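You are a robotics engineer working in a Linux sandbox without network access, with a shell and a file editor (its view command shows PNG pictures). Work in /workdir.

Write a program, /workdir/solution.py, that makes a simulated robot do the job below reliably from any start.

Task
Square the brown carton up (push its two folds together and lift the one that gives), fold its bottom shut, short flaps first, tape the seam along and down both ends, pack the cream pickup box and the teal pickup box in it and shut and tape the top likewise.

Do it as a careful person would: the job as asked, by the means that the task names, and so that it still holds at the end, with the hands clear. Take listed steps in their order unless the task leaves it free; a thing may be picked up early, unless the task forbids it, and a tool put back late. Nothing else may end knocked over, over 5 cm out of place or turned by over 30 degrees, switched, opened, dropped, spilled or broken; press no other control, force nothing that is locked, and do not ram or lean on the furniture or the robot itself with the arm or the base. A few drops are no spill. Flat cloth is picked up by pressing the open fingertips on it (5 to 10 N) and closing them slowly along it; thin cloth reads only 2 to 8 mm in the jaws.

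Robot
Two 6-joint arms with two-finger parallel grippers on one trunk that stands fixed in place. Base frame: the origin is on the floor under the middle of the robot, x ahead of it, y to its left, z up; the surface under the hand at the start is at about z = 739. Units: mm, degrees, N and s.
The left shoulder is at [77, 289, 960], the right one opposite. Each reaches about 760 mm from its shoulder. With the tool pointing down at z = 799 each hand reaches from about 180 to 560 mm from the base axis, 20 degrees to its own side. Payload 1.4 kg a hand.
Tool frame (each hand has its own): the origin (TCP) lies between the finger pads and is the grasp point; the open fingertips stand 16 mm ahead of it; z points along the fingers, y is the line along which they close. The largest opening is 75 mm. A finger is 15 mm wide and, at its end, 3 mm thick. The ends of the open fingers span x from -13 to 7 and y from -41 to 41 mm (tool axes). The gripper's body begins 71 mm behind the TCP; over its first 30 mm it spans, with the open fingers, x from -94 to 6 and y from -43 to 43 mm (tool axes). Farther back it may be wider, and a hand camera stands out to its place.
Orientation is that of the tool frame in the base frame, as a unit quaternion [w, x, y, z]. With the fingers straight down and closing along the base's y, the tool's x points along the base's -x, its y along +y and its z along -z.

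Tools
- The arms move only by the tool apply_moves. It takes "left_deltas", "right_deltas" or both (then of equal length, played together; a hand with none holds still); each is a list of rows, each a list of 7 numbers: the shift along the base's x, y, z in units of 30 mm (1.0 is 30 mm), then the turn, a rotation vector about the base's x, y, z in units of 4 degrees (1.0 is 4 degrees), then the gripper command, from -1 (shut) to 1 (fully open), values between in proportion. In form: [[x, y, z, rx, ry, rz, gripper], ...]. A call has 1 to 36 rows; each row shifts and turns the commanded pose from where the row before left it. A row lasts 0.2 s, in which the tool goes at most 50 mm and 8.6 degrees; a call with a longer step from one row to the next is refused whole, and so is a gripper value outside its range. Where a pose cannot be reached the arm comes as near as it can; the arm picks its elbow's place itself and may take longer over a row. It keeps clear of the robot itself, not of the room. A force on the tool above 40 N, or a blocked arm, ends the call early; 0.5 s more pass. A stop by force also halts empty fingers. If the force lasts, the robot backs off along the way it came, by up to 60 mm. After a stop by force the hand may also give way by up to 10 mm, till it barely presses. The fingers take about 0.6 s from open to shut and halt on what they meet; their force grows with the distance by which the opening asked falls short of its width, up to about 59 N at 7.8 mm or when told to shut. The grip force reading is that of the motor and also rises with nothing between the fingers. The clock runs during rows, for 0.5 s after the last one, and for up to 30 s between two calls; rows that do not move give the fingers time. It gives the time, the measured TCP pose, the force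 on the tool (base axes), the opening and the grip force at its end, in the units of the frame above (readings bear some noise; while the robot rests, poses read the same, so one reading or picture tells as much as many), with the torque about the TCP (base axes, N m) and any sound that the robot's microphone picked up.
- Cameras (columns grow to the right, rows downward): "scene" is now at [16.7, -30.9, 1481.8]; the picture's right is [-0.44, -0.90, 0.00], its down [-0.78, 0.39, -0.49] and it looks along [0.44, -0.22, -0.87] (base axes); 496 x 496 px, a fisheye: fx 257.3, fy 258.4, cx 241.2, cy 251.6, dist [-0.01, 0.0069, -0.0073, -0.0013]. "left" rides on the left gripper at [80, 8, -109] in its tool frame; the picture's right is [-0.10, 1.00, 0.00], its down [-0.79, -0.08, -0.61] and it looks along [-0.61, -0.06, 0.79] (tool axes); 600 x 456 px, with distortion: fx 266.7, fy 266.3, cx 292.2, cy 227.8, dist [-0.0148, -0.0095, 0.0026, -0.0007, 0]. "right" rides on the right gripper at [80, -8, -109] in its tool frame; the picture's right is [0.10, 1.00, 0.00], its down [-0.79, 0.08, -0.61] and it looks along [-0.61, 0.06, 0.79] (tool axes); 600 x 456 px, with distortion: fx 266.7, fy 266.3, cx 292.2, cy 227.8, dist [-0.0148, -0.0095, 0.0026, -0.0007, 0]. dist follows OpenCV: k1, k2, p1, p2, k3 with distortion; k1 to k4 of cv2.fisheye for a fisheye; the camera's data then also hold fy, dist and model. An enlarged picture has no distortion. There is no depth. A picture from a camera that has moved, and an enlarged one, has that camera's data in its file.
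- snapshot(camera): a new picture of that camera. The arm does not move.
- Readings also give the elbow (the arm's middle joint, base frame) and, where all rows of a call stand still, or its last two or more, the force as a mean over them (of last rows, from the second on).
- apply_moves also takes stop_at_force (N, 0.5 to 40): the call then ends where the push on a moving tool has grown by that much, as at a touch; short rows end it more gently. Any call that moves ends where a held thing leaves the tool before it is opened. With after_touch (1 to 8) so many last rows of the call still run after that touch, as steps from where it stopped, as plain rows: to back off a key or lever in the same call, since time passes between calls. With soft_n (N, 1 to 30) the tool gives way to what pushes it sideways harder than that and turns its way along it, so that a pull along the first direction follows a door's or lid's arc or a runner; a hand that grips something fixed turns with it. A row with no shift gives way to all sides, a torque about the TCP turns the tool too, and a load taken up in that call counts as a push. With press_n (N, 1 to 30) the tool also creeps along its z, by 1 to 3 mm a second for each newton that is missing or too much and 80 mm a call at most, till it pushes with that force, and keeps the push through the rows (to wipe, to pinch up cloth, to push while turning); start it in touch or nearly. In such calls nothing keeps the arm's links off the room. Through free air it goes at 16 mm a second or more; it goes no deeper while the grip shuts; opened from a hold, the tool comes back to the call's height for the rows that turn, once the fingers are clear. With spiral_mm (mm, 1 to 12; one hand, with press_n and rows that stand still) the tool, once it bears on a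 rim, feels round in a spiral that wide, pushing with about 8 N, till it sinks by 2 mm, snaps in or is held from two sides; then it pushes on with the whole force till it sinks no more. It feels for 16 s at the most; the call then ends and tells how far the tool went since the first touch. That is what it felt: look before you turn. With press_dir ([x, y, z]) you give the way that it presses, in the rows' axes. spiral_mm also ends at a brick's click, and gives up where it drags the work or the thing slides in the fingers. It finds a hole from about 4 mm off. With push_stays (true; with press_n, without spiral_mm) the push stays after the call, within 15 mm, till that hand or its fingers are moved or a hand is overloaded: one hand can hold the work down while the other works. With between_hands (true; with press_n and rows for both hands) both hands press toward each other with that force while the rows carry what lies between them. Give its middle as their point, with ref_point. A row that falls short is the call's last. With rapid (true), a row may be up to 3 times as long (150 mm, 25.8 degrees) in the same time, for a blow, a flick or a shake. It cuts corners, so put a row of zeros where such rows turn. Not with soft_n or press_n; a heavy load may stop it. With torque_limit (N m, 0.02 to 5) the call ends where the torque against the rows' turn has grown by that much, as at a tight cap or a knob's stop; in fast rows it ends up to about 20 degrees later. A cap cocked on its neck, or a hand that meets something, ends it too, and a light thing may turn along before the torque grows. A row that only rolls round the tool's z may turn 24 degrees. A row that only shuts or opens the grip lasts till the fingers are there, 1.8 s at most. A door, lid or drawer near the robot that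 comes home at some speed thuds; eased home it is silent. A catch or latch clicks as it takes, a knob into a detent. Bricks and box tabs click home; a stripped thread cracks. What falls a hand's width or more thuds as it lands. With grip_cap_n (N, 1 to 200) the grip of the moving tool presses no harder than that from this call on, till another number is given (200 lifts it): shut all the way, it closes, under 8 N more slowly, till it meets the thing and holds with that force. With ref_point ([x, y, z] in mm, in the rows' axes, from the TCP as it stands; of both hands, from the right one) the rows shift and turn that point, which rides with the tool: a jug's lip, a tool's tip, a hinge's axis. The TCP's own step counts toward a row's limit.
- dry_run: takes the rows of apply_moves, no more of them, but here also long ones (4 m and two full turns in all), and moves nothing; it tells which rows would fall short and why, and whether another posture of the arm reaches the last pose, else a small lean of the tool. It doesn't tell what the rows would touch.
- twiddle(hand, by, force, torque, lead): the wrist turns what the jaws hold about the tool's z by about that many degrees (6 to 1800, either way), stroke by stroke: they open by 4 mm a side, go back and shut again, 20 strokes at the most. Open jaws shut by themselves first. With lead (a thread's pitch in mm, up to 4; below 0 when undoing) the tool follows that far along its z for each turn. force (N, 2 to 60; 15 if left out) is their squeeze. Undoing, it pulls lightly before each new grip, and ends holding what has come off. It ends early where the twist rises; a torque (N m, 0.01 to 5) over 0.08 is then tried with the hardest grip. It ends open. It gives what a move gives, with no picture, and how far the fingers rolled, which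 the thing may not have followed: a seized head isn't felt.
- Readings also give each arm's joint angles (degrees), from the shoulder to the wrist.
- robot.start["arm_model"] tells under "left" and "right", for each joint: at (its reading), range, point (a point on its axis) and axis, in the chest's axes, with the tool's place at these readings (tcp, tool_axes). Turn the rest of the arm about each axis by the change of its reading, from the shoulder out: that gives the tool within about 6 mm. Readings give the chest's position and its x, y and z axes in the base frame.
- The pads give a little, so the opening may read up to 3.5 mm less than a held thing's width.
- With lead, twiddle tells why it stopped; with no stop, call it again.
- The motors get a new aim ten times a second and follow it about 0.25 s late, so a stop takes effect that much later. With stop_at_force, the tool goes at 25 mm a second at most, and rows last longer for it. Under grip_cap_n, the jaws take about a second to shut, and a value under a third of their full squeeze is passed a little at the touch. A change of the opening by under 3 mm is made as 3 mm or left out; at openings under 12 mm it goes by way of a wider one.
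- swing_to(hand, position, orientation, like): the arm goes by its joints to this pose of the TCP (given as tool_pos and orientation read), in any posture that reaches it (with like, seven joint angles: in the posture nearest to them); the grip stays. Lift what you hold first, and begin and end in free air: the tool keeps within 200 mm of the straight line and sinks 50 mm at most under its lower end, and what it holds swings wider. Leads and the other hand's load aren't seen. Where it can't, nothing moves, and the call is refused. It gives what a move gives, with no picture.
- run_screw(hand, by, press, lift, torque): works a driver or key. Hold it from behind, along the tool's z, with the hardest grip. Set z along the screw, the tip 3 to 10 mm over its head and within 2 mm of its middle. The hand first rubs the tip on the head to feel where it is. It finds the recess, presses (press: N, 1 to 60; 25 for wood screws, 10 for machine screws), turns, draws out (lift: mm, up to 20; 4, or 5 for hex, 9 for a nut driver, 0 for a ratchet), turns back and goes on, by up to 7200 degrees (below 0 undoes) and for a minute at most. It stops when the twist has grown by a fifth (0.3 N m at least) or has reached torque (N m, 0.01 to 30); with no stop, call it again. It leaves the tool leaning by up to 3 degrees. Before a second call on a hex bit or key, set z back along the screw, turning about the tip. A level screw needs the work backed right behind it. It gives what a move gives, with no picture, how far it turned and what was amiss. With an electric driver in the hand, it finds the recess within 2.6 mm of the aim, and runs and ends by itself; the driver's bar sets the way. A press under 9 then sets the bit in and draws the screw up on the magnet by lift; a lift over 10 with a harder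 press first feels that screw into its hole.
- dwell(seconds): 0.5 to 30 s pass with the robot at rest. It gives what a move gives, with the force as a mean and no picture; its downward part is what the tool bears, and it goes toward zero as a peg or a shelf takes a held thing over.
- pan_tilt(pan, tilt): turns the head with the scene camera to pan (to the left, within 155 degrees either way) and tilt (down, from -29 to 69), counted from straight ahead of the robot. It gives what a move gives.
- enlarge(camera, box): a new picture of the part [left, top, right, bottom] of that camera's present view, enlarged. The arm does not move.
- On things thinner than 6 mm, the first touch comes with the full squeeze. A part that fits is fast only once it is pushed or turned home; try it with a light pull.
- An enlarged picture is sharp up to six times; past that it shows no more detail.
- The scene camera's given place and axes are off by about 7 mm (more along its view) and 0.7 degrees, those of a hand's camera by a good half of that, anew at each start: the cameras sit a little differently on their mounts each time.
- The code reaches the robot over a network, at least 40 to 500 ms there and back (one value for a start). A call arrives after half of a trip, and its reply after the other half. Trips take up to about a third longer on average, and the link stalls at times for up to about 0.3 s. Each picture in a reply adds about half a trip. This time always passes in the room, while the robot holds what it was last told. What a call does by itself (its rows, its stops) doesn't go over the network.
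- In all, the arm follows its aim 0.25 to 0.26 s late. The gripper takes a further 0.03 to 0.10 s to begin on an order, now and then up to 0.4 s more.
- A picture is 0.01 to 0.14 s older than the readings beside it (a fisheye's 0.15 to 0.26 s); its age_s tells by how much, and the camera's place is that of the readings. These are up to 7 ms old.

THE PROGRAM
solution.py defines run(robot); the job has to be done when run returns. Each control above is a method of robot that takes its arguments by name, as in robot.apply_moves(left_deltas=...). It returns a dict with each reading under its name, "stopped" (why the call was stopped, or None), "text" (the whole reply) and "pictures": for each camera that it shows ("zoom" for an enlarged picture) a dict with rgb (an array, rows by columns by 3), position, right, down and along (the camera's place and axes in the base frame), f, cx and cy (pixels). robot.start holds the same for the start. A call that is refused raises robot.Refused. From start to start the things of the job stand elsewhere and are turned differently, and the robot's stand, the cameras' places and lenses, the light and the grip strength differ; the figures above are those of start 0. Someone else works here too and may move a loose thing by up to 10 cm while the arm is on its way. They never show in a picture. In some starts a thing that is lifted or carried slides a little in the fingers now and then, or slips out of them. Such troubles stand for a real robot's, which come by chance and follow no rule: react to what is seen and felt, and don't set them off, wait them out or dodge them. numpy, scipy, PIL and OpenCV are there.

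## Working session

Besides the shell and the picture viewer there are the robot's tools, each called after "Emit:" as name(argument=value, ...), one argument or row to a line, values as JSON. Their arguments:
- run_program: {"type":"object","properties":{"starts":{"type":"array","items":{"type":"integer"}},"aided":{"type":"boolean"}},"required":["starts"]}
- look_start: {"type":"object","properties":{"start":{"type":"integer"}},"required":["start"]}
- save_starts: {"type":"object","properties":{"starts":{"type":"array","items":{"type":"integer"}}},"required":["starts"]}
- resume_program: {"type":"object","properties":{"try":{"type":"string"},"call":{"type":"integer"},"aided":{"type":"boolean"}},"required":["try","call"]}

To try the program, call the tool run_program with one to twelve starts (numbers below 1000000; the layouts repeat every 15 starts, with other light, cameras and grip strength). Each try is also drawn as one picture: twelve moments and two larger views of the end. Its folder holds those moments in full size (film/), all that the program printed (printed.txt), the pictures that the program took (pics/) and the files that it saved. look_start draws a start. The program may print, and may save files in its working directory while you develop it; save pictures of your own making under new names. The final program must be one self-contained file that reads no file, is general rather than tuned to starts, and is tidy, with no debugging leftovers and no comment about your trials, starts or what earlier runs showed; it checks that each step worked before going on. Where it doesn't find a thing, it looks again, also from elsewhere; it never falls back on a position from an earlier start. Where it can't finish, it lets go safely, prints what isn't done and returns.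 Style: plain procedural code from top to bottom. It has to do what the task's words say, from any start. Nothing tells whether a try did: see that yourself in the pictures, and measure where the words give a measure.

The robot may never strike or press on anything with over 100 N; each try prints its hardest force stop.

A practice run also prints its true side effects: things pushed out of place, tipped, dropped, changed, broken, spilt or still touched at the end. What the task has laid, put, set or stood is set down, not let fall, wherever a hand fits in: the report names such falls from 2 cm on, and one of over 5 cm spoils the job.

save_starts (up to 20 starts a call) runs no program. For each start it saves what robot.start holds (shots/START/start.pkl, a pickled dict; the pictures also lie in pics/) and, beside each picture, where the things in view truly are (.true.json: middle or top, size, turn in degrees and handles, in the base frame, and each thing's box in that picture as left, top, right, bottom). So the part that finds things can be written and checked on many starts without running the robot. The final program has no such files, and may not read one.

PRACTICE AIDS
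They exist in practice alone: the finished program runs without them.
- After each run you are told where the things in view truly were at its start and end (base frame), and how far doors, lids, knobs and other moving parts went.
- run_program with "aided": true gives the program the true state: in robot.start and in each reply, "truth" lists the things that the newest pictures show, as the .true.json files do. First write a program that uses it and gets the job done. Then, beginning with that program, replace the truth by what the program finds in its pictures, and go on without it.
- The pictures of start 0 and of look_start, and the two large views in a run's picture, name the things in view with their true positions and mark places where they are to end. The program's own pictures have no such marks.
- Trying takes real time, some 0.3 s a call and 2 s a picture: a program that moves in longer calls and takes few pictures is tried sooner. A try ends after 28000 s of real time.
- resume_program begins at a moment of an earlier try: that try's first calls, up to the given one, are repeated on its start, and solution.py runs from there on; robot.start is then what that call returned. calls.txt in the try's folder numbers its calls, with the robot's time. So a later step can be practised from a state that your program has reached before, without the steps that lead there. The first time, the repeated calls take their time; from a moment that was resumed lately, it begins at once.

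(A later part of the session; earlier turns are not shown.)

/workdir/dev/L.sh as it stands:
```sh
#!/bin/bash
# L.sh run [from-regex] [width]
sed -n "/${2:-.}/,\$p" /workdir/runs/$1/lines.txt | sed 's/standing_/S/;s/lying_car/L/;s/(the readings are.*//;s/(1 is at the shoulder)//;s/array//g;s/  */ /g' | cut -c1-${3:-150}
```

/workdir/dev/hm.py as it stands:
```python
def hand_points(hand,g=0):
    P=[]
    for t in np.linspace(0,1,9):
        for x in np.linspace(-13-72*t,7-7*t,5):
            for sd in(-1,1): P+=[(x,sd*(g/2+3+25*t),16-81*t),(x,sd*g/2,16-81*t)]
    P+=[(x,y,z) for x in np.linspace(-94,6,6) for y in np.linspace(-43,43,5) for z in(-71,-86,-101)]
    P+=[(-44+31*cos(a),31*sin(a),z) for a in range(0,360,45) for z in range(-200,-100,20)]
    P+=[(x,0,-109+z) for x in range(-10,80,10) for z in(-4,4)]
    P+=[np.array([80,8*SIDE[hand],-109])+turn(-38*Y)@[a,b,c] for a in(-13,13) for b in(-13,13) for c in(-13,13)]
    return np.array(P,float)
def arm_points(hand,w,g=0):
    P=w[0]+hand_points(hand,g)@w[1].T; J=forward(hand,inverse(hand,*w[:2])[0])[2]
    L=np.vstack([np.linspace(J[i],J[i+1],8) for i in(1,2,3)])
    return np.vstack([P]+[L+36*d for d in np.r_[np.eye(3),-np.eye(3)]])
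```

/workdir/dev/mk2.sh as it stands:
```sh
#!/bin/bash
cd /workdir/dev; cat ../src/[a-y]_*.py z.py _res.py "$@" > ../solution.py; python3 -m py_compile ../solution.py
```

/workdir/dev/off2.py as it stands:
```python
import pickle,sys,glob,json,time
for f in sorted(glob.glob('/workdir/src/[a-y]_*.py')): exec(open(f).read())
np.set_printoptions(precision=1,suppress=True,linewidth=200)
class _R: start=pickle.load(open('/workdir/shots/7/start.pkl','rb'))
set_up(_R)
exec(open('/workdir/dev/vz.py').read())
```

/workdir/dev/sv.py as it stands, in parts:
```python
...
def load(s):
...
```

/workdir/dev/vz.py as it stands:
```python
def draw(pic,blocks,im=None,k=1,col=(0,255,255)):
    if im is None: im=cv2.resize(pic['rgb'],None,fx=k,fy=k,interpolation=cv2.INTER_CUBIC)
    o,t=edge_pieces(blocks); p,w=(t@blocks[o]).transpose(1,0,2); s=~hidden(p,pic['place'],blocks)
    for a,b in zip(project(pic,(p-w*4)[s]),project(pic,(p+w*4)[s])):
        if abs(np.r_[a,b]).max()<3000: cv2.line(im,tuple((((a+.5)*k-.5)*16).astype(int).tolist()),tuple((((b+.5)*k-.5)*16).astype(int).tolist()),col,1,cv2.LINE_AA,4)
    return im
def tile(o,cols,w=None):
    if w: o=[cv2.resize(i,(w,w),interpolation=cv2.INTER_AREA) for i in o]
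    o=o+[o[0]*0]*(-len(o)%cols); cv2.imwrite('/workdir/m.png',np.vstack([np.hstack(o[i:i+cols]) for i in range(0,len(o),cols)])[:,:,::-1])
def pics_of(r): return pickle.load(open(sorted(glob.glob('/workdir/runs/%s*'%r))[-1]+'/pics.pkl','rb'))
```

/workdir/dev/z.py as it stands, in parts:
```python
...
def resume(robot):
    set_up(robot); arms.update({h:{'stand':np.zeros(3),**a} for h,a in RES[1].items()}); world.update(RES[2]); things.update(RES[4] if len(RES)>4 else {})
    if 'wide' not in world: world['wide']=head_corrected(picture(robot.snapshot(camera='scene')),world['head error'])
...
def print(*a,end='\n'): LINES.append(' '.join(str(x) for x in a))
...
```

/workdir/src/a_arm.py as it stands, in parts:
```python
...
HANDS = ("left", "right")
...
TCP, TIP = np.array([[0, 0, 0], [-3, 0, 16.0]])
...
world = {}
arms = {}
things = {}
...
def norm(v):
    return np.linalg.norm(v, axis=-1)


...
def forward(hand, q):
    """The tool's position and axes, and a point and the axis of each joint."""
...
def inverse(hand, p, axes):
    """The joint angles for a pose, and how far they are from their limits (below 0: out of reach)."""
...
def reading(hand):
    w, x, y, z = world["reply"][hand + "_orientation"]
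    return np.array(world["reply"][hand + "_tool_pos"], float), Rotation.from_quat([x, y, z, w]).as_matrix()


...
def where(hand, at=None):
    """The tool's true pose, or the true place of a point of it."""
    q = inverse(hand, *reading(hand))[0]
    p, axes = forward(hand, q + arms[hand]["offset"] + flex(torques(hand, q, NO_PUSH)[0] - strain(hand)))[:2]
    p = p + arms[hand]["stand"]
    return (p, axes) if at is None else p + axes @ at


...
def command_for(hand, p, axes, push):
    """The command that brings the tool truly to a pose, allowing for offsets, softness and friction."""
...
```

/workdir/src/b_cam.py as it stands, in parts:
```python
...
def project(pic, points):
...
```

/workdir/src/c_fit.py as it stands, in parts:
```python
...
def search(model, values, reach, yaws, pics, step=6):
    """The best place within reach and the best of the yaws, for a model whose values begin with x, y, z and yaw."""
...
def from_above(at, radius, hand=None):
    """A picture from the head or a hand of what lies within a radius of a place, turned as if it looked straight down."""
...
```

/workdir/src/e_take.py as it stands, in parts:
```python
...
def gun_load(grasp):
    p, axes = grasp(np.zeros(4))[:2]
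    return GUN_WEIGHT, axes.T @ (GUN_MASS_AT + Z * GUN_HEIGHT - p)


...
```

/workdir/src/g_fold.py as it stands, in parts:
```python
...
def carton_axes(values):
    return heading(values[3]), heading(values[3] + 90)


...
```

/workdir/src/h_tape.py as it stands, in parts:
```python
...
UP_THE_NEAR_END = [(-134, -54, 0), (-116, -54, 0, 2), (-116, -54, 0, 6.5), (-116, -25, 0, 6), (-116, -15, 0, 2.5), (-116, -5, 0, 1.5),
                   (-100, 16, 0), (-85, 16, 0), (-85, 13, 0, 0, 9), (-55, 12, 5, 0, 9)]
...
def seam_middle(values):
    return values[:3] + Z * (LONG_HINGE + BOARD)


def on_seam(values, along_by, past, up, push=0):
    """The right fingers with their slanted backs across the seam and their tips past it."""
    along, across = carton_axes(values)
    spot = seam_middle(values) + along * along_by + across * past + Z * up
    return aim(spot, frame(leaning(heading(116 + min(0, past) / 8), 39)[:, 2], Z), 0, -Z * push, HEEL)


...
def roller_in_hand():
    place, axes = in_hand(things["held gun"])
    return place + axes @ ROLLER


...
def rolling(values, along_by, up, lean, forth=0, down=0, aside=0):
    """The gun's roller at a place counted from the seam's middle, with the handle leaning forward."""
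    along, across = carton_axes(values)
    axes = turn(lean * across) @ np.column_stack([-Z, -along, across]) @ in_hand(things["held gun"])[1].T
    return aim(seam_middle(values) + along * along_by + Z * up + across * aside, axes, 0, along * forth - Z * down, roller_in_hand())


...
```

```bash
cd /workdir; for s in 0 1; do echo == $s; grep -h '!!' runs/071_start$s/lines.txt | grep -v heard | cut -c1-130; dev/L.sh 071_start$s hold_shut 110; done
```

```text
== 0
  !! t140 stopped in row 10 (left hand): the force on the tool passed its limit at 41 N (the readings are from after the stop); th
  !! t522 left hand : row 2 (row 2: the arm would meet the other arm; short by 7.0 mm and 0.0 degrees)
  !! t522 left hand : row 1 (row 1: the arm would meet the other arm; short by 23.0 mm and 4.0 degrees)
  !! t523 left hand : row 1 (row 1: the arm would meet the other arm; short by 17.0 mm and 3.0 degrees)
  !! t524 left hand : row 1 (row 1: the arm would meet the other arm; short by 8.0 mm and 1.0 degrees)
  !! t568 left hand : row 26 (row 26: joint 6 at its end (1 is at the shoulder); short by 10.0 mm and 4.0 degrees)
  !! t791 right hand : row 4 (row 4: the arm would meet the robot's body; short by 10.0 mm and 0.0 degrees)
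  !! t798 right hand : row 4 (row 4: the arm would meet the robot's body; short by 8.0 mm and 0.0 degrees)
  !! t805 right hand : row 4 (row 4: the arm would meet the robot's body; short by 11.0 mm and 0.0 degrees)
  !! t812 right hand : row 4 (row 4: the arm would meet the robot's body; short by 11.0 mm and 0.0 degrees)
  !! t819 right hand : row 4 (row 4: the arm would meet the robot's body; short by 10.0 mm and 0.0 degrees)
  !! t826 right hand : row 4 (row 4: the arm would meet the robot's body; short by 11.0 mm and 0.0 degrees)
> t358 hold_shut 
t371 #39 S 354 56 855 30 89 91 94 88 82 3 -2 -2 0 0.40 bbf=84 btf=5 fbf=91 lbf=94 lw=90 rbf=94
t371 #40 S 353 56 855 30 90 91 95 87 82 3 -1 -2 1 0.42 bbf=84 btf=5 fbf=91 lbf=94 lw=90 rbf=94
> t371 take_gun 
t378 #41 lying_gun 322 467 737 -34 0.48 
> t397 see_gun 
gun [-4.2 0.1 -0.3 -0.8]
 !! t407 heard: rip, rip
 !! t408 heard: rip
 !! t420 heard: rip, rip, rip, rip, rip
> t420 see_gun 
gun [-3.8 -1.3 0.6 -0.1]
 !! t432 heard: snap, rip
 !! t437 heard: snap
> t443 put_gun_down 
> t449 see_gun 
gun [-0.6 1.4 -3.9 0.2]
> t458 seam_taped 
t463 #48 S 352 59 855 30 89 94 89 87 87 3 -1 1 0 0.33 bbf=91 fbf=91 lbf=96 lw=90 rbf=97
t463 #49 S 352 59 855 30 89 95 89 87 87 3 -1 1 0 0.33 bbf=91 fbf=91 lbf=96 lw=90 rbf=97
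[0.43, 0.44, 0.43, 0.44, 0.46, 0.52, 0.53, 0.56, 0.59, 0.6, 0.63, 0.62, 0.61, 0.63, 0.64, -0.01] [0.44, 0.41, 
> t463 carry_by_end_walls 
t469 #51 S 351 59 855 30 89 95 90 87 87 3 -1 1 0 0.33 bbf=91 fbf=91 lbf=96 lw=90 rbf=97
t482 #52 S 351 61 855 39 89 95 90 86 89 2 -2 -0 0 0.34 bbf=91 fbf=91 lbf=96 lw=90 rbf=97
> t482 hold_shut 
t492 #53 S 352 60 855 39 90 91 97 88 86 2 -3 -1 -0 0.35 bbf=91 fbf=91 lbf=96 lw=90 rbf=97
t492 #54 S 352 60 855 39 90 92 98 87 85 3 -3 -1 0 0.34 bbf=91 fbf=91 lbf=96 lw=90 rbf=97
> t492 take_gun 
t500 #55 lying_gun 320 461 737 -32 0.46 
> t518 see_gun 
gun [-0.2 -0.1 1.1 0.3]
 !! t522 left hand : row 2 (row 2: the arm would meet the other arm; short by 7.0 mm and 0.0 degrees)
 !! t522 left hand : row 1 (row 1: the arm would meet the other arm; short by 23.0 mm and 4.0 degrees)
 !! t523 left hand : row 1 (row 1: the arm would meet the other arm; short by 17.0 mm and 3.0 degrees)
 !! t524 left hand : row 1 (row 1: the arm would meet the other arm; short by 8.0 mm and 1.0 degrees)
 !! t527 heard: rip
 !! t539 heard: snap
> t539 see_gun 
gun [ 1.9 -0.9 -1.5 1.1]
> t563 put_gun_down 
 !! t568 left hand : row 26 (row 26: joint 6 at its end ; short by 10.0 mm and 4.0 degrees)
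> t570 see_gun 
gun [ 2.2 -0. -5. 0.4]
> t579 seam_taped 
t584 #62 S 351 60 855 39 90 93 93 86 88 3 -2 -1 0 0.33 bbf=90 fbf=91 lbf=96 lw=90 rbf=97
t584 #63 S 351 61 855 39 90 92 92 86 90 3 -2 -1 -1 0.36 bbf=90 fbf=91 lbf=96 lw=90 rbf=97
[0.36, 0.34, 0.34, 0.45, 0.49, 0.52, 0.54, 0.57, 0.6, 0.6, 0.62, 0.59, 0.6, 0.63, 0.66, -0.0] [0.41, 0.39, 0.4
> t584 carry_by_end_walls 
t590 #65 S 351 61 855 39 89 93 93 86 89 3 -2 -0 -1 0.35 bbf=90 fbf=91 lbf=96 lw=90 rbf=97
t603 #66 S 352 62 855 31 89 93 93 87 89 3 -2 0 -1 0.33 bbf=90 fbf=91 lbf=96 lw=90 rbf=97
> t603 hold_shut 
t613 #67 S 352 63 855 31 89 93 93 87 86 3 -2 0 -1 0.34 bbf=90 fbf=91 lbf=96 lw=90 rbf=97
t613 #68 S 352 62 855 31 89 93 93 88 85 3 -1 -0 0 0.36 bbf=90 fbf=91 lbf=96 lw=90 rbf=97
> t613 take_gun 
t621 #69 lying_gun 314 451 738 -28 0.48 
> t640 see_gun 
gun [ 1.6 1. -0.7 -1. ]
 !! t650 heard: rip, rip
 !! t654 heard: rip
 !! t662 heard: rip, rip, rip, rip, rip
> t662 see_gun 
gun [ 1.1 -1.4 0.6 -0.5]
 !! t674 heard: rip, rip
 !! t680 heard: snap
> t686 put_gun_down 
> t692 see_gun 
gun [ 4.8 1.7 -4.6 -0.2]
> t701 seam_taped 
t706 #76 S 352 63 855 31 89 92 92 88 87 3 -2 0 0 0.33 bbf=91 fbf=91 lbf=95 lw=90 rbf=96
t706 #77 S 352 63 855 31 89 92 92 88 88 3 -2 0 0 0.34 bbf=91 fbf=91 lbf=95 lw=90 rbf=96
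[0.42, 0.42, 0.42, 0.44, 0.48, 0.51, 0.55, 0.56, 0.59, 0.6, 0.6, 0.6, 0.61, 0.64, 0.64, 0.66] [0.43, 0.43, 0.4
[0.2, 0.16, 0.23] [0.14, 0.19, 0.35]
> t717 turn_over 
> t717 carry_by_end_walls 
t720 #80 S 352 63 855 31 89 92 92 87 88 3 -2 1 -0 0.33 bbf=91 fbf=91 lbf=95 lw=90 rbf=96
t735 #81 S 347 2 855 91 91 92 93 89 88 2 -1 -2 -0 0.37 bbf=91 fbf=91 lbf=95 lw=90 rbf=96
> t735 carry_by_end_walls 
t739 #82 S 347 2 855 91 91 92 93 89 88 2 -1 -1 -0 0.37 bbf=91 fbf=91 lbf=95 lw=90 rbf=96
t757 #84 L 360 4 739 -90 90 0.39 fbf=91 lbf=95 lw=90 rbf=96
> t757 carry_by_end_walls 
t763 #85 L 360 4 739 -90 89 0.36 bbf=91 fbf=91 lbf=95 lw=90 rbf=96
t781 #87 S 353 3 786 89 90 -0 -1 1 0 91 90 90 87 0.36 lbf=95 lw=90 rbf=95
> t781 pack cream box
t788 #88 pickup_bo 263 -261 740 6 97 52 35 0.66 
 !! t791 right hand : row 4 (row 4: the arm would meet the robot's body; short by 10.0 mm and 0.0 degrees)
t795 #89 pickup_bo 262 -259 740 6 97 52 35 0.64 
 !! t798 right hand : row 4 (row 4: the arm would meet the robot's body; short by 8.0 mm and 0.0 degrees)
t802 #90 pickup_bo 262 -258 740 7 97 52 35 0.64 
 !! t805 right hand : row 4 (row 4: the arm would meet the robot's body; short by 11.0 mm and 0.0 degrees)
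t809 #91 pickup_bo 263 -260 740 6 97 52 35 0.65 
 !! t812 right hand : row 4 (row 4: the arm would meet the robot's body; short by 11.0 mm and 0.0 degrees)
t816 #92 pickup_bo 263 -260 740 6 97 52 35 0.63 
 !! t819 right hand : row 4 (row 4: the arm would meet the robot's body; short by 10.0 mm and 0.0 degrees)
t823 #93 pickup_bo 263 -261 740 6 97 52 35 0.62 
 !! t826 right hand : row 4 (row 4: the arm would meet the robot's body; short by 11.0 mm and 0.0 degrees)
Stopped, because the cream box could not be gripped. Not done: packing the boxes; shutting and taping its top;
> t828 give_up 
 T lbf=95 lw=90 rbf=95 C [430 -6 786] yaw -91.0 tilt 90
== 1
  !! t121 stopped in row 11 (right hand): the force on the tool passed its limit at 47 N (the readings are from after the stop); t
!!! reach (-5, 'left', 2, array([  1.,  52.,  37.,  93., -52.,  48.])) [('carry_by_end_walls', 1174), ('move_both', 263)]
!!! reach (-2, 'left', 0, array([  2.,  47.,  43.,  90., -47.,  43.])) [('park', 291), ('fly', 280)]
  !! t434 stopped in row 4 (left hand): the arm was blocked; the commanded pose is now the measured one
  !! t470 stopped in row 2 (left hand): the arm was blocked; the commanded pose is now the measured one
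  !! t471 stopped in row 4 (left hand): the arm was blocked; the commanded pose is now the measured one
  !! t478 stopped in row 5 (left hand): the arm was blocked (forearm on something outside); the commanded pose is now the measured
  !! t485 stopped in row 5 (left hand): the arm was blocked (forearm on something outside); the commanded pose is now the measured
  !! t491 stopped in row 6 (left hand): the arm was blocked; the commanded pose is now the measured one
  !! t496 right hand : row 5 (row 5: joint 4 at its end (1 is at the shoulder); short by 24.0 mm and 4.0 degrees)
> t339 hold_shut 
t352 #36 S 394 54 855 35 89 91 88 87 81 2 -0 -2 0 0.44 bbf=83 btf=5 fbf=91 lbf=94 lw=89 rbf=94
t352 #37 S 394 54 855 35 89 91 87 86 81 4 0 -2 1 0.43 bbf=83 btf=5 fbf=91 lbf=94 lw=89 rbf=94
> t352 take_gun 
t360 #38 lying_gun 296 467 739 -29 0.54 
> t378 see_gun 
gun [-5.6 0.3 2.7 -1.1]
 !! t388 heard: rip, rip
 !! t390 heard: rip
 !! t401 heard: rip, rip, rip, rip, rip
> t401 see_gun 
gun [-4.5 -1.1 4.2 0. ]
 !! t413 heard: snap, rip
 !! t419 heard: snap
> t425 put_gun_down 
> t431 see_gun 
gun [ 0.8 2.9 -1.3 -0.2]
 !! t434 stopped in row 4 (left hand): the arm was blocked; the commanded pose is now the measured one
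> t443 seam_taped 
t447 #45 S 399 58 855 36 88 94 91 91 90 3 0 -0 1 0.35 bbf=90 fbf=91 lbf=97 lw=89 rbf=94
t447 #46 S 397 57 855 36 89 94 91 91 89 3 -1 0 0 0.33 bbf=90 fbf=91 lbf=97 lw=89 rbf=94
[0.37, 0.36, 0.36, 0.5, 0.52, 0.55, 0.55, 0.56, 0.56, 0.56, 0.57, 0.57, 0.58, 0.58, 0.6, 0.0] [0.4, 0.4, 0.39,
> t447 hold_shut 
t460 #48 S 396 57 855 36 89 91 93 86 84 3 -0 1 1 0.36 bbf=90 fbf=91 lbf=97 lw=89 rbf=94
t460 #49 S 395 58 855 36 89 91 93 86 85 3 -0 2 1 0.36 bbf=90 fbf=91 lbf=97 lw=89 rbf=94
> t460 take_gun 
t467 #50 lying_gun 301 477 740 -32 0.51 
 !! t470 stopped in row 2 (left hand): the arm was blocked; the commanded pose is now the measured one
 !! t471 stopped in row 4 (left hand): the arm was blocked; the commanded pose is now the measured one
t474 #51 lying_gun 302 478 740 -32 0.49 
 !! t478 stopped in row 5 (left hand): the arm was blocked (forearm on something outside); the commanded pose 
t478 #52 lying_gun 301 478 740 -32 0.51 
t481 #53 lying_gun 303 480 740 -33 0.49 
 !! t485 stopped in row 5 (left hand): the arm was blocked (forearm on something outside); the commanded pose 
t485 #54 lying_gun 302 479 740 -32 0.50 
t488 #55 lying_gun 302 479 740 -32 0.50 
Stopped, because the gun could not be gripped. Not done: shutting and taping its bottom; packing the boxes; sh
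> t488 give_up 
 !! t491 stopped in row 6 (left hand): the arm was blocked; the commanded pose is now the measured one
 !! t496 right hand : row 5 (row 5: joint 4 at its end ; short by 24.0 mm and 4.0 degrees)
 T bbf=90 fbf=91 lbf=97 lw=89 rbf=94 C [354 115 861] yaw -144.0 tilt 90
```

```bash
cd /workdir; for s in 2 3; do echo == $s; grep -h '!!' runs/071_start$s/lines.txt | grep -v heard | cut -c1-130; dev/L.sh 071_start$s hold_shut 210 | grep -v -e '^>.*see_gun' -e '^>.*gun' -e lying_gun| awk '/ S /{k=$1; if(k==last) next; last=k; $8=$12=$13=$14=$15=$16=""} {print}' | sed 's/, 0\./ ./g;s/  */ /g' | head -48; done; cd dev; cat > q7.py <<'E'
exec(open('/workdir/dev/off2.py').read())
o=[]
for r in ('071_start0','071_start1','071_start2','071_start3'):
    p=[p for p in pics_of(r) if p['by']=='from_above'][4]; look=lambda *a:p
    pic=from_above([380,420,740],300); im=pic['rgb'].copy()
    for y in (400,500,550,600,650):
        for x in range(150,700,50): cv2.circle(im,tuple(project(pic,np.array([x,y,740.])).astype(int).tolist()),2,(0,0,255),-1)
    o.append(im)
tile(o,4,380)
for t,a,w,r,th in pickle.load(open('/workdir/runs/071_start1/log2.pkl','rb')):
    if r['stopped'] and t>400:
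        world['reply']=r; arms.update(a); q=inverse('left',*where('left'))[0]; print(t,q.round(),forward('left',q)[2][2:5].round().tolist(),where('left')[0].round())
E
python3 q7.py | uniq
```

```text
== 2
!!! reach (-6, 'left', 2, array([  1.,  53.,  35.,  94., -52.,  48.])) [('carry_by_end_walls', 1174), ('move_both', 263)]
!!! reach (-3, 'left', 0, array([  2.,  47.,  41.,  91., -47.,  43.])) [('park', 291), ('fly', 280)]
  !! t385 left hand : row 2 (row 2: the arm would meet the other arm; short by 3.0 mm and 0.0 degrees)
  !! t385 left hand : row 1 (row 1: the arm would meet the other arm; short by 24.0 mm and 3.0 degrees)
  !! t386 left hand : row 1 (row 1: the arm would meet the other arm; short by 16.0 mm and 2.0 degrees)
  !! t387 left hand : row 1 (row 1: the arm would meet the other arm; short by 9.0 mm and 1.0 degrees)
!!! reach (-5, 'left', 4, array([-16.,  59.,  21.,  81., -49.,  65.])) [('carry_by_end_walls', 1168), ('fly', 280)]
!!! reach (-7, 'right', 0, array([ 30.,   9., 153., -24.,  34., 125.])) [('carry_by_end_walls', 1171), ('move_both', 263)]
!!! reach (-6, 'right', 0, array([ 30.,  10., 151., -23.,  34., 124.])) [('carry_by_end_walls', 1172), ('move_both', 263)]
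!!! reach (-5, 'right', 0, array([ 29.,  11., 150., -22.,  35., 123.])) [('carry_by_end_walls', 1173), ('move_both', 263)]
!!! reach (-7, 'left', 2, array([  3.,  51.,  38.,  95., -52.,  44.])) [('carry_by_end_walls', 1174), ('move_both', 263)]
!!! reach (-3, 'left', 0, array([  4.,  46.,  44.,  91., -47.,  39.])) [('park', 291), ('fly', 280)]
!!! reach (-4, 'left', 4, array([  4.,  47.,  45.,  92., -52.,  43.])) [('carry_by_end_walls', 1168), ('fly', 280)]
!!! reach (-6, 'left', 2, array([  1.,  53.,  35.,  94., -52.,  48.])) [('carry_by_end_walls', 1174), ('move_both', 263)]
!!! reach (-3, 'left', 0, array([  2.,  47.,  41.,  91., -47.,  43.])) [('park', 291), ('fly', 280)]
  !! t520 left hand : row 1 (row 1: the arm would meet the other arm; short by 7.0 mm and 0.0 degrees)
  !! t520 left hand : row 1 (row 1: the arm would meet the other arm; short by 12.0 mm and 2.0 degrees)
  !! t521 left hand : row 1 (row 1: the arm would meet the other arm; short by 9.0 mm and 1.0 degrees)
!!! reach (-2, 'left', 4, array([-17.,  59.,  21.,  79., -49.,  67.])) [('carry_by_end_walls', 1168), ('fly', 280)]
!!! reach (-1, 'right', 4, array([ 21., -25., 146.,  22.,  40., 119.])) [('carry_by_end_walls', 1168), ('fly', 280)]
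!!! reach (-10, 'right', 0, array([ 30.,   8., 154., -25.,  33., 128.])) [('carry_by_end_walls', 1171), ('move_both', 263)]
  !! t592 right hand : row 1 (row 1: joint 6 at its end (1 is at the shoulder); short by 20.0 mm and 2.0 degrees)
!!! reach (-8, 'right', 2, array([ 29.,  10., 151., -23.,  35., 126.])) [('carry_by_end_walls', 1172), ('move_both', 263)]
!!! reach (-8, 'right', 0, array([ 29.,  10., 151., -23.,  35., 126.])) [('carry_by_end_walls', 1173), ('move_both', 263)]
!!! reach (-7, 'left', 2, array([  3.,  51.,  38.,  95., -52.,  44.])) [('carry_by_end_walls', 1174), ('move_both', 263)]
!!! reach (-3, 'left', 0, array([  4.,  46.,  44.,  91., -47.,  39.])) [('park', 291), ('fly', 280)]
!!! reach (-10, 'left', 0, array([  4.,  61.,  21.,  50., -73.,  -8.])) [('shut_and_tape', 1447), ('lay_tape', 1411)]
!!! reach (-7, 'left', 2, array([  1.,  51.,  21.,  57., -65.,   4.])) [('shut_and_tape', 1447), ('lay_tape', 1412)]
!!! reach (-7, 'left', 4, array([-13.,  60.,  21.,  84., -50.,  56.])) [('carry_by_end_walls', 1168), ('fly', 280)]
!!! reach (-7, 'left', 2, array([  3.,  51.,  38.,  95., -52.,  44.])) [('carry_by_end_walls', 1174), ('move_both', 263)]
!!! reach (-3, 'left', 0, array([  4.,  46.,  44.,  91., -47.,  39.])) [('park', 291), ('fly', 280)]
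  !! t763 left hand : row 11 (row 11: the arm would meet the other arm; short by 13.0 mm and 1.0 degrees)
  !! t766 left hand : row 1 (row 1: the arm would meet the other arm; short by 17.0 mm and 1.0 degrees)
  !! t809 left hand : row 25 (row 25: joint 6 at its end (1 is at the shoulder); short by 9.0 mm and 4.0 degrees)
> t343 hold_shut 
t356 #37 S 396 51 859 32 91 95 85 0.47 bbf=82 btf=9 fbf=90 lbf=94 lw=92 rbf=94
gun [-1.1 0.4 0.4 -1.2]
 !! t385 left hand : row 2 (row 2: the arm would meet the other arm; short by 3.0 mm and 0.0 degrees)
 !! t385 left hand : row 1 (row 1: the arm would meet the other arm; short by 24.0 mm and 3.0 degrees)
 !! t386 left hand : row 1 (row 1: the arm would meet the other arm; short by 16.0 mm and 2.0 degrees)
 !! t387 left hand : row 1 (row 1: the arm would meet the other arm; short by 9.0 mm and 1.0 degrees)
gun [ 3.5 1.7 -3.4 -0.1]
gun [ 1.1 1.1 -1.8 -0.4]
> t439 seam_taped 
t444 #46 S 418 -10 859 0 93 92 92 0.35 bbf=53 fbf=53 lbf=94 rbf=94
[0.01 .02 .01 .07 .0 .01 .0, -0.2, -0.03, -0.1, -0.37, -0.02, -0.0, -0.01, -0.01 .02] [-0.01, -0.01, -0.01 .08, -0.02, -0.03, -0.02, -0.14, -0.1, -0.12, -0.13, -0.02, -0.02, -0.02, -0.02, -0.02]
> t444 carry_by_end_walls 
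!!! reach (-5, 'left', 4, ([-16., 59., 21., 81., -49., 65.])) [('carry_by_end_walls', 1168), ('fly', 280)]
t451 #49 S 418 -10 859 0 94 91 92 0.38 bbf=53 fbf=53 lbf=94 lw=87 rbf=94
!!! reach (-7, 'right', 0, ([ 30., 9., 153., -24., 34., 125.])) [('carry_by_end_walls', 1171), ('move_both', 263)]
!!! reach (-6, 'right', 0, ([ 30., 10., 151., -23., 34., 124.])) [('carry_by_end_walls', 1172), ('move_both', 263)]
!!! reach (-5, 'right', 0, ([ 29., 11., 150., -22., 35., 123.])) [('carry_by_end_walls', 1173), ('move_both', 263)]
!!! reach (-7, 'left', 2, ([ 3., 51., 38., 95., -52., 44.])) [('carry_by_end_walls', 1174), ('move_both', 263)]
!!! reach (-3, 'left', 0, ([ 4., 46., 44., 91., -47., 39.])) [('park', 291), ('fly', 280)]
t466 #50 S 381 63 859 40 95 91 91 0.38 bbf=53 fbf=53 lbf=94 lw=92 rbf=94
> t466 carry_by_end_walls 
!!! reach (-4, 'left', 4, ([ 4., 47., 45., 92., -52., 43.])) [('carry_by_end_walls', 1168), ('fly', 280)]
t470 #51 S 381 63 859 40 95 90 91 0.38 bbf=53 fbf=53 lbf=94 lw=92 rbf=94
!!! reach (-6, 'left', 2, ([ 1., 53., 35., 94., -52., 48.])) [('carry_by_end_walls', 1174), ('move_both', 263)]
!!! reach (-3, 'left', 0, ([ 2., 47., 41., 91., -47., 43.])) [('park', 291), ('fly', 280)]
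t482 #52 S 381 57 859 31 95 90 92 0.33 bbf=53 fbf=53 lbf=94 lw=93 rbf=94
> t482 hold_shut 
t492 #53 S 389 41 859 31 93 92 87 0.44 bbf=80 btf=9 fbf=90 lbf=94 lw=92 rbf=94
gun [ 1.1 0.8 0.2 -1.3]
 !! t520 left hand : row 1 (row 1: the arm would meet the other arm; short by 7.0 mm and 0.0 degrees)
 !! t520 left hand : row 1 (row 1: the arm would meet the other arm; short by 12.0 mm and 2.0 degrees)
 !! t521 left hand : row 1 (row 1: the arm would meet the other arm; short by 9.0 mm and 1.0 degrees)
gun [ 5.9 1.3 -3.8 -0.2]
gun [ 3. 0.7 -1.6 -0.5]
> t574 seam_taped 
t578 #62 S 415 -17 859 -2 91 92 93 0.35 bbf=53 fbf=53 lbf=94 rbf=93
[0.01 .01 .01 .06 .0 .01, -0.0, -0.26, -0.01, -0.16, -0.35, -0.01 .0, -0.0, -0.0 .03] [-0.01, -0.01, -0.0 .07, -0.02, -0.03, -0.03, -0.15, -0.09, -0.14, -0.17, -0.03, -0.02, -0.02, -0.02, -0.01]
> t578 carry_by_end_walls 
!!! reach (-2, 'left', 4, ([-17., 59., 21., 79., -49., 67.])) [('carry_by_end_walls', 1168), ('fly', 280)]
!!! reach (-1, 'right', 4, ([ 21., -25., 146., 22., 40., 119.])) [('carry_by_end_walls', 1168), ('fly', 280)]
t588 #66 S 416 -18 859 -2 91 92 92 0.30 bbf=53 fbf=53 lbf=94 lw=87 rbf=93
!!! reach (-10, 'right', 0, ([ 30., 8., 154., -25., 33., 128.])) [('carry_by_end_walls', 1171), ('move_both', 263)]
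 !! t592 right hand : row 1 (row 1: joint 6 at its end ; short by 20.0 mm and 2.0 degrees)
!!! reach (-8, 'right', 2, ([ 29., 10., 151., -23., 35., 126.])) [('carry_by_end_walls', 1172), ('move_both', 263)]
!!! reach (-8, 'right', 0, ([ 29., 10., 151., -23., 35., 126.])) [('carry_by_end_walls', 1173), ('move_both', 263)]
!!! reach (-7, 'left', 2, ([ 3., 51., 38., 95., -52., 44.])) [('carry_by_end_walls', 1174), ('move_both', 263)]
!!! reach (-3, 'left', 0, ([ 4., 46., 44., 91., -47., 39.])) [('park', 291), ('fly', 280)]
== 3
!!! reach (-4, 'left', 2, array([  1.,  52.,  38.,  92., -52.,  48.])) [('carry_by_end_walls', 1174), ('move_both', 263)]
!!! reach (-1, 'left', 0, array([  2.,  46.,  44.,  89., -47.,  43.])) [('park', 291), ('fly', 280)]
> t426 hold_shut 
t440 #38 S 391 55 853 36 95 93 87 0.41 bbf=84 btf=4 fbf=91 lbf=95 lw=91 rbf=95
gun [-0.5 1.7 4.1 -0.8]
 !! t480 heard: rip, rip
 !! t494 heard: rip, rip, rip, rip, rip
gun [ 1.1 -0.3 3. 0.7]
 !! t507 heard: snap, rip, rip
 !! t513 heard: snap
gun [2.6 3. 6.1 0.8]
> t536 seam_taped 
t541 #47 S 392 56 853 35 95 94 84 0.39 bbf=91 fbf=91 lbf=96 lw=91 rbf=95
[0.36 .35 .35 .46 .48 .51 .52 .55 .56 .6 .59 .6 .61 .63 .63, -0.0] [0.38 .37 .37 .44 .48 .5 .52 .54 .56 .59 .59 .6 .62 .63 .64, -0.0]
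> t541 hold_shut 
t555 #50 S 392 57 853 35 92 92 89 0.37 bbf=91 fbf=91 lbf=96 lw=91 rbf=95
gun [ 0.5 0.7 2.4 -1.1]
 !! t595 heard: rip, rip
 !! t596 heard: rip
 !! t608 heard: rip, rip, rip, rip, rip
gun [ 2.6 -0.6 2. 0.2]
 !! t622 heard: snap, rip, rip
 !! t627 heard: snap
gun [2.2 2.1 5.1 0.3]
> t651 seam_taped 
t656 #59 S 397 60 853 35 93 91 91 0.37 bbf=91 fbf=91 lbf=96 lw=91 rbf=96
[0.38 .36 .36 .47 .49 .52 .54 .56 .57 .58 .6 .62 .62 .63 .64, -0.0] [0.39 .38 .38 .46 .49 .51 .54 .55 .58 .58 .6 .61 .63 .63 .64, -0.0]
> t656 hold_shut 
t670 #62 S 397 60 853 35 92 93 85 0.38 bbf=91 fbf=91 lbf=96 lw=91 rbf=96
gun [-0.9 0.4 4.6 -0.6]
 !! t710 heard: rip, rip
 !! t711 heard: rip
 !! t723 heard: rip, rip, rip, rip, rip
gun [ 0.5 -0.8 3.9 -0.4]
 !! t737 heard: snap, rip, rip
 !! t742 heard: snap
gun [2.9 3.2 6.8 1. ]
> t766 seam_taped 
t771 #71 S 401 62 853 35 93 92 90 0.36 bbf=91 fbf=91 lbf=96 lw=91 rbf=98
[0.38 .38 .37 .48 .5 .53 .54 .55 .58 .59 .61 .63 .64 .64 .65, -0.0] [0.41 .42 .41 .47 .49 .51 .53 .57 .58 .6 .6 .61 .63 .63 .64, -0.0]
> t771 hold_shut 
t785 #74 S 401 62 853 35 91 102 90 0.37 bbf=91 fbf=91 lbf=96 lw=91 rbf=98
gun [-4.4 0.2 5.1 -0.8]
 !! t825 heard: rip, rip
 !! t838 heard: rip, rip, rip, rip, rip
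gun [-3.4 -1.3 3.7 -0.5]
 !! t852 heard: snap, rip
 !! t857 heard: snap
gun [-1.9 2.3 7.4 1.6]
> t881 seam_taped 
434.4 [  43.    5.  125.   47.  -12. -110.] [[93.0, 331.0, 1223.0], [260.0, 483.0, 1110.0], [262.0, 486.0, 1036.0]] [329. 445. 883.]
469.6 [  43.   13.  131.   31.  -14. -108.] [[120.0, 355.0, 1217.0], [260.0, 484.0, 1051.0], [264.0, 488.0, 977.0]] [338. 444. 828.]
471.0 [  42.   17.  133.   26.  -14. -107.] [[131.0, 365.0, 1213.0], [260.0, 483.0, 1031.0], [265.0, 487.0, 957.0]] [338. 444. 808.]
478.0 [  43.   14.  128.   42.  -15. -105.] [[120.0, 355.0, 1217.0], [267.0, 490.0, 1062.0], [264.0, 487.0, 988.0]] [321. 428. 838.]
484.8 [  43.   14.  128.   42.  -14. -105.] [[120.0, 356.0, 1217.0], [267.0, 490.0, 1062.0], [263.0, 487.0, 988.0]] [320. 427. 837.]
491.0 [  43.   13.  126.   46.  -14. -104.] [[118.0, 353.0, 1217.0], [269.0, 492.0, 1071.0], [264.0, 487.0, 997.0]] [318. 424. 847.]
```

View /workdir/m.png

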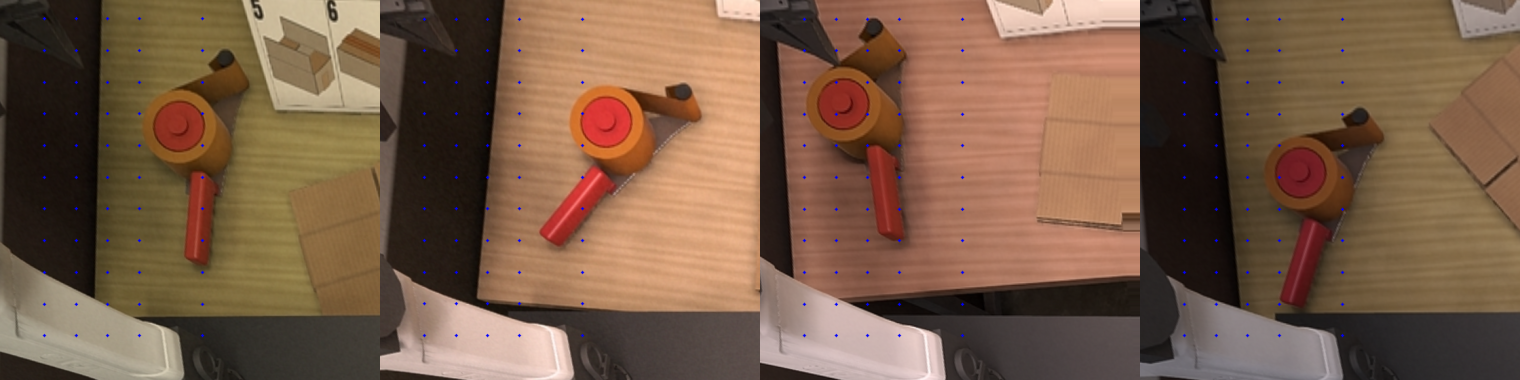

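```bash
cd /workdir/dev
cat > q8.py <<'E'
exec(open('/workdir/dev/off2.py').read()); exec(open('hm.py').read())
def clear(L,R):
    P=L[0]+hand_points('left',21)@L[1].T; J=forward('right',inverse('right',*R)[0])[2]; o=[]
    for i in (1,2,3):
        S=np.linspace(J[i],J[i+1],30); d=norm(P[:,None]-S); k=np.unravel_index(d.argmin(),d.shape); o.append((round(d.min()),i,int(k[1]),hand_points('left',21)[k[0]].round().tolist()))
    return min(o)
if __name__=='__main__':
  for run in ('071_start0','071_start2','071_start1','071_start3'):
    L=pickle.load(open('/workdir/runs/%s/log2.pkl'%run,'rb')); n=0
    for t,a,w,r,th in L:
        if 'other arm' in r['text'] and t>300 and n<3:
            n+=1; world['reply']=r; arms.update(a); print(run,t,'cmd',clear(a['left']['command'],a['right']['command']),'cmd/read',clear(a['left']['command'],reading('right'))[0],'read',clear(reading('left'),reading('right'))[0],'true',clear(where('left'),where('right'))[0])
    arms.update(a); things.update(th); things['held gun']=np.zeros(4); arms['left']['load']=gun_load(gun_grasp); arms['right']['load']=0,TCP
    def cmd(h,w): return command_for(h,w[0],w[1],w[3])
    for x,y,yaw in ((390,55,34),(390,80,34),(390,100,34),(390,80,28),(390,100,40),(350,60,34),(350,85,34)):
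        v=np.array([x,y,855,yaw]); R=cmd('right',on_seam(v,10,22,0,17))
        print((x,y,yaw),min(clear(cmd('left',rolling(v,*s)),R)[0] for s in [(-133,0,0)]+UP_THE_NEAR_END),end='; ')
    print()
E
python3 q8.py
```

```text
071_start0 521.5 cmd (96, 2, 8, [-13.0, -14.0, 16.0]) cmd/read 100 read 90 true 99
071_start0 522.4 cmd (96, 2, 8, [-13.0, -14.0, 16.0]) cmd/read 100 read 90 true 99
071_start0 523.2 cmd (96, 2, 8, [-13.0, -14.0, 16.0]) cmd/read 100 read 90 true 99
(390, 55, 34) 68; (390, 80, 34) 76; (390, 100, 34) 84; (390, 80, 28) 94; (390, 100, 40) 65; (350, 60, 34) 82; (350, 85, 34) 86; 
071_start2 384.6 cmd (97, 2, 12, [-13.0, 14.0, 16.0]) cmd/read 97 read 82 true 88
071_start2 385.4 cmd (97, 2, 12, [-13.0, 14.0, 16.0]) cmd/read 97 read 81 true 88
071_start2 386.2 cmd (97, 2, 12, [-13.0, 14.0, 16.0]) cmd/read 97 read 81 true 88
(390, 55, 34) 65; (390, 80, 34) 72; (390, 100, 34) 78; (390, 80, 28) 90; (390, 100, 40) 59; (350, 60, 34) 79; (350, 85, 34) 81; 
(390, 55, 34) 77; (390, 80, 34) 82; (390, 100, 34) 87; (390, 80, 28) 100; (390, 100, 40) 68; (350, 60, 34) 91; (350, 85, 34) 92; 
(390, 55, 34) 75; (390, 80, 34) 81; (390, 100, 34) 86; (390, 80, 28) 99; (390, 100, 40) 68; (350, 60, 34) 89; (350, 85, 34) 90; 
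```

```bash
cd /workdir/dev; cat > q9.py <<'E'
__name__='x'; exec(open('q8.py').read())
for run,T in (('071_start0',(515,528)),('071_start2',(378,392))):
    for t,a,w,r,th in pickle.load(open('/workdir/runs/%s/log2.pkl'%run,'rb')):
        if T[0]<t<T[1]:
            world['reply']=r; arms.update(a); things.update(th); v=th['carton']; A=np.array([*carton_axes(v),Z])
            print(t,'roller',(A@(where('left',roller_in_hand())-seam_middle(v))).round(),'cmd',clear(a['left']['command'],a['right']['command'])[0],'read',clear(reading('left'),reading('right'))[0],(a['left']['command'][0]-reading('left')[0]).round(),r['text'].split('\n')[-1][-50:])
            if t in(384.6,):
                for h in HANDS: print(h,forward(h,inverse(h,*reading(h))[0])[2][2:5].round().tolist(),reading(h)[0].round(),(reading(h)[0]+reading(h)[1]@[80,0,-109]).round(),inverse(h,*reading(h))[0].round())
E
python3 q9.py | uniq
```

```text
515.4 roller [ 17. 196.  13.] cmd 297 read 286 [-4. -8. 12.] stops so far: 1, the hardest at 41 N
515.4 roller [ 18. 197.  12.] cmd 296 read 286 [ -6. -10.  15.] stops so far: 1, the hardest at 41 N
518.2 roller [-131.   19.   19.] cmd 101 read 93 [-1. -8. 47.] stops so far: 1, the hardest at 41 N
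521.5 roller [-132.   12.   18.] cmd 96 read 90 [ -3.   4. -29.] stops so far: 1, the hardest at 41 N
522.4 roller [-132.   12.   17.] cmd 96 read 90 [ -3.   4. -29.] stops so far: 1, the hardest at 41 N
523.2 roller [-132.   12.   17.] cmd 96 read 90 [ -3.   4. -29.] stops so far: 1, the hardest at 41 N
524.1 roller [-132.   12.   17.] cmd 96 read 90 [ -3.   4. -29.] stops so far: 1, the hardest at 41 N
527.1 roller [-84.   2.  11.] cmd 84 read 78 [  0.   7. -37.] stops so far: 1, the hardest at 41 N
378.8 roller [ 16. 198.  11.] cmd 291 read 270 [-4. -7. 16.] head pan, tilt: [0.0, 61.9]
378.8 roller [ 17. 199.  11.] cmd 291 read 270 [-8. -9. 17.] head pan, tilt: [0.0, 61.9]
381.6 roller [-130.   15.   28.] cmd 105 read 87 [ 1. -8. 32.] head pan, tilt: [0.0, 61.9]
381.6 roller [-129.   11.   29.] cmd 105 read 87 [ 1. -8. 32.] head pan, tilt: [0.0, 61.9]
384.6 roller [-129.    4.   20.] cmd 97 read 82 [ -6.   6. -35.] head pan, tilt: [0.0, 61.9]
left [[14.0, 376.0, 1201.0], [145.0, 160.0, 1207.0], [182.0, 98.0, 1192.0]] [ 259.  -35. 1114.] [ 192.   69. 1059.] [-59. -24. 127.  -0.  -1.  -3.]
right [[231.0, -179.0, 1144.0], [434.0, -35.0, 1100.0], [442.0, -28.0, 1027.0]] [386.  94. 921.] [ 384.   92. 1056.] [ 35.  46.  68.  58.  36. 102.]
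385.4 roller [-130.    3.   20.] cmd 97 read 81 [ -6.   7. -35.] head pan, tilt: [0.0, 61.9]
386.2 roller [-130.    3.   20.] cmd 97 read 81 [ -6.   7. -35.] head pan, tilt: [0.0, 61.9]
387.0 roller [-130.    3.   20.] cmd 97 read 81 [ -6.   7. -35.] head pan, tilt: [0.0, 61.9]
390.0 roller [-108.   -5.   14.] cmd 86 read 66 [  9.  16. -38.] head pan, tilt: [0.0, 61.9]
```

```bash
cd /workdir/dev; cat res2.py; grep -n " 38[0-4]\." ../runs/071_start2/calls.txt | cut -c1-80; cat > f12.py <<'E'
def main(robot):
    import re
    resume(robot); v=things['carton']; A=np.array([*carton_axes(v),Z])
    for pre in ((0,0,0),(0,0,-40),(0,0,-80),(0,0,-140),(0,0,60),(0,0,150),(50,0,0),(-50,0,0)):
        rows=[[*(np.array([0,40,0])@A/30),0,0,0,-1],[*(np.array(pre)@A/30),0,0,0,-1]]+[[*(np.array([0,-5,0])@A/30),0,0,0,-1]]*30
        t=robot.dry_run(left_deltas=rows)['text']; m=re.search(r'row[s]? (\d+)',t)
        builtins.print(pre,40-5*(int(m.group(1))-2) if m else None,t[:150] if pre==(0,0,0) else '')
E
```

```text
exec(open('/workdir/dev/off2.py').read())
import os
d=glob.glob('/workdir/runs/%s*'%sys.argv[1])[0]; n=int(sys.argv[2])
t=[float(l.split()[1]) for l in open(d+'/calls.txt') if l.split() and l.split()[0]==str(n)][0]
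if os.path.exists(d+'/log2.pkl'): L=[l for l in pickle.load(open(d+'/log2.pkl','rb')) if l[0]<=t+.11][-1]; L[2].pop('seen',0)
else:
    l=[l for l in pickle.load(open(d+'/log.pkl','rb')) if l[1]['time']<=t+.11][-1]; e=pickle.load(open('/workdir/dev/F.pkl','rb'))['7'][0]; world['reply']=l[1]
    for i,h in enumerate(HANDS):
        arms[h].update(offset=e[12*i:][:6],mount=e[12*i:][6:12],goal=(0,0,float((l[0][h][2]+1)*37.5))); take_stock(h); arms[h]['command']=tuple(l[0][h][:2])
    L=(l[1]['time'],arms,{'head error':e[24:]})
print(d,t,L[0]); open('/workdir/dev/_res.py','w').write('RES=pickle.loads(%r)\n'%pickle.dumps(L))
196:196 381.6 s apply_moves
197:197 381.6 s snapshot
198:198 381.8 s enlarge
199:199 384.6 s apply_moves
```

```bash
cd /workdir/dev; python3 res2.py 071_start2 196; ./mk2.sh f12.py
```

```text
/workdir/runs/071_start2 381.6 381.6
```

Emit:
resume_program(
  try="071_start2",
  call=196,
  aided=true,
)

```text
start 2: the program ran to its end; ended at 382 s after 8 calls; force stops 0; side effects: carton front bottom is still touched; tape gun is still touched; carton back bottom is still touched; picture: runs/072_start2/film.png
truly, at the start (base frame, mm): brown carton middle [443.0, 168.0, 743.0], turned -96.0 degrees; cream pickup box middle [421.0, -252.0, 760.0], turned -9.0 degrees; brown carton inside top [404.0, 172.0, 815.0], turned -96.0 degrees; teal pickup box middle [476.0, -116.0, 760.0], turned 0.0 degrees; red jack plug middle [631.0, -499.0, 784.0], turned -85.0 degrees; yellow jack plug middle [626.0, -439.0, 784.0], turned -85.0 degrees; red tape gun middle [449.0, 524.0, 771.0], turned 9.0 degrees; green jack plug middle [621.0, -380.0, 784.0], turned -85.0 degrees; brown carton left bottom flap middle [369.0, 206.0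, 750.0], turned to 0.0 degrees (shut 90.0, open 0.0); brown carton front bottom flap middle [362.0, 176.0, 743.0], turned to 0.0 degrees (shut 90.0, open 0.0); brown carton left wall middle [446.0, 198.0, 750.0], turned to 2.0 degrees (shut 90.0, open 0.0)
truly, at the end (base frame, mm): brown carton middle [366.0, 107.0, 858.0], turned -147.0 degrees; cream pickup box middle [423.0, -296.0, 760.0], turned -9.0 degrees; brown carton inside top [404.0, 47.0, 897.0], turned -147.0 degrees; teal pickup box middle [555.0, -253.0, 760.0], turned 0.0 degrees; brown carton front bottom flap middle [385.0, 77.0, 903.0], turned to 90.5 degrees (shut 90.0, open 0.0); red tape gun middle [243.0, -36.0, 1074.0], turned -45.0 degrees; brown carton left bottom flap middle [463.0, 82.0, 897.0], turned to 93.6 degrees (shut 90.0, open 0.0); brown carton back bottom flap middle [428.0, 18.0, 909.0], turned to 81.3 degrees (shut 90.0, open 0.0); brown carton right bottom flap middle [350.0, 13.0, 897.0], turned to 93.6 degrees (shut 90.0, open 0.0); brown carton left wall middle [492.0, 103.0, 858.0], turned to 91.7 degrees (shut 90.0, open 0.0); brown carton back wall middle [447.0, -11.0, 858.0], turned to 88.3 degrees (shut 90.0, open 0.0); brown carton right wall middle [320.0, -7.0, 858.0], turned to 91.7 degrees (shut 90.0, open 0.0); brown carton front top flap middle [365.0, 108.0, 777.0], turned to -1.4 degrees (shut 90.0, open 0.0); brown carton left top flap middle [492.0, 103.0, 780.0], turned to 0.0 degrees (shut 90.0, open 0.0); brown carton back top flap middle [444.0, -7.0, 777.0], turned to 8.8 degrees (shut 90.0, open 0.0); brown carton right top flap middle [320.0, -6.0, 780.0], turned to -0.0 degrees (shut 90.0, open 0.0)
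truly, parts that move: brown carton left bottom flap turns from 90 (shut) to 0 (open) degrees: 0 at the start, 0 to 168.8 on the way, 93.6 at the end; brown carton front bottom flap turns from 90 (shut) to 0 (open) degrees: 0 at the start, 0 to 90.5 on the way, 90.5 at the end; brown carton left wall turns from 90 (shut) to 0 (open) degrees: 2 at the start, 2 to 135 on the way, 91.7 at the end; brown carton left top flap turns from 90 (shut) to 0 (open) degrees: 0 at the start, 0 to 0 on the way, 0 at the end; brown carton front top flap turns from 90 (shut) to 0 (open) degrees: 0 at the start, -3.8 to 1.6 on the way, -1.4 at the end; brown carton back bottom flap turns from 90 (shut) to 0 (open) degrees: 0 at the start, -1.3 to 90.5 on the way, 81.3 at the end; brown carton back wall turns from 90 (shut) to 0 (open) degrees: 178 at the start, 45 to 178 on the way, 88.3 at the end; brown carton right bottom flap turns from 90 (shut) to 0 (open) degrees: -0 at the start, -0 to 168.7 on the way, 93.6 at the end
(0, 0, 0) -10 left hand would fall short: row 12, 13, 14, 15, 16, 17, 18, 19, 20, 21, 22, 23, 24, 25, 26, 27, 28, 29, 30, 31, 32 (row 12: the arm would meet the oth
(0, 0, -40) -15 
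(0, 0, -80) -50 
(0, 0, -140) -75 
(0, 0, 60) None 
(0, 0, 150) None 
(50, 0, 0) -70 
(-50, 0, 0) -5 
[]
```

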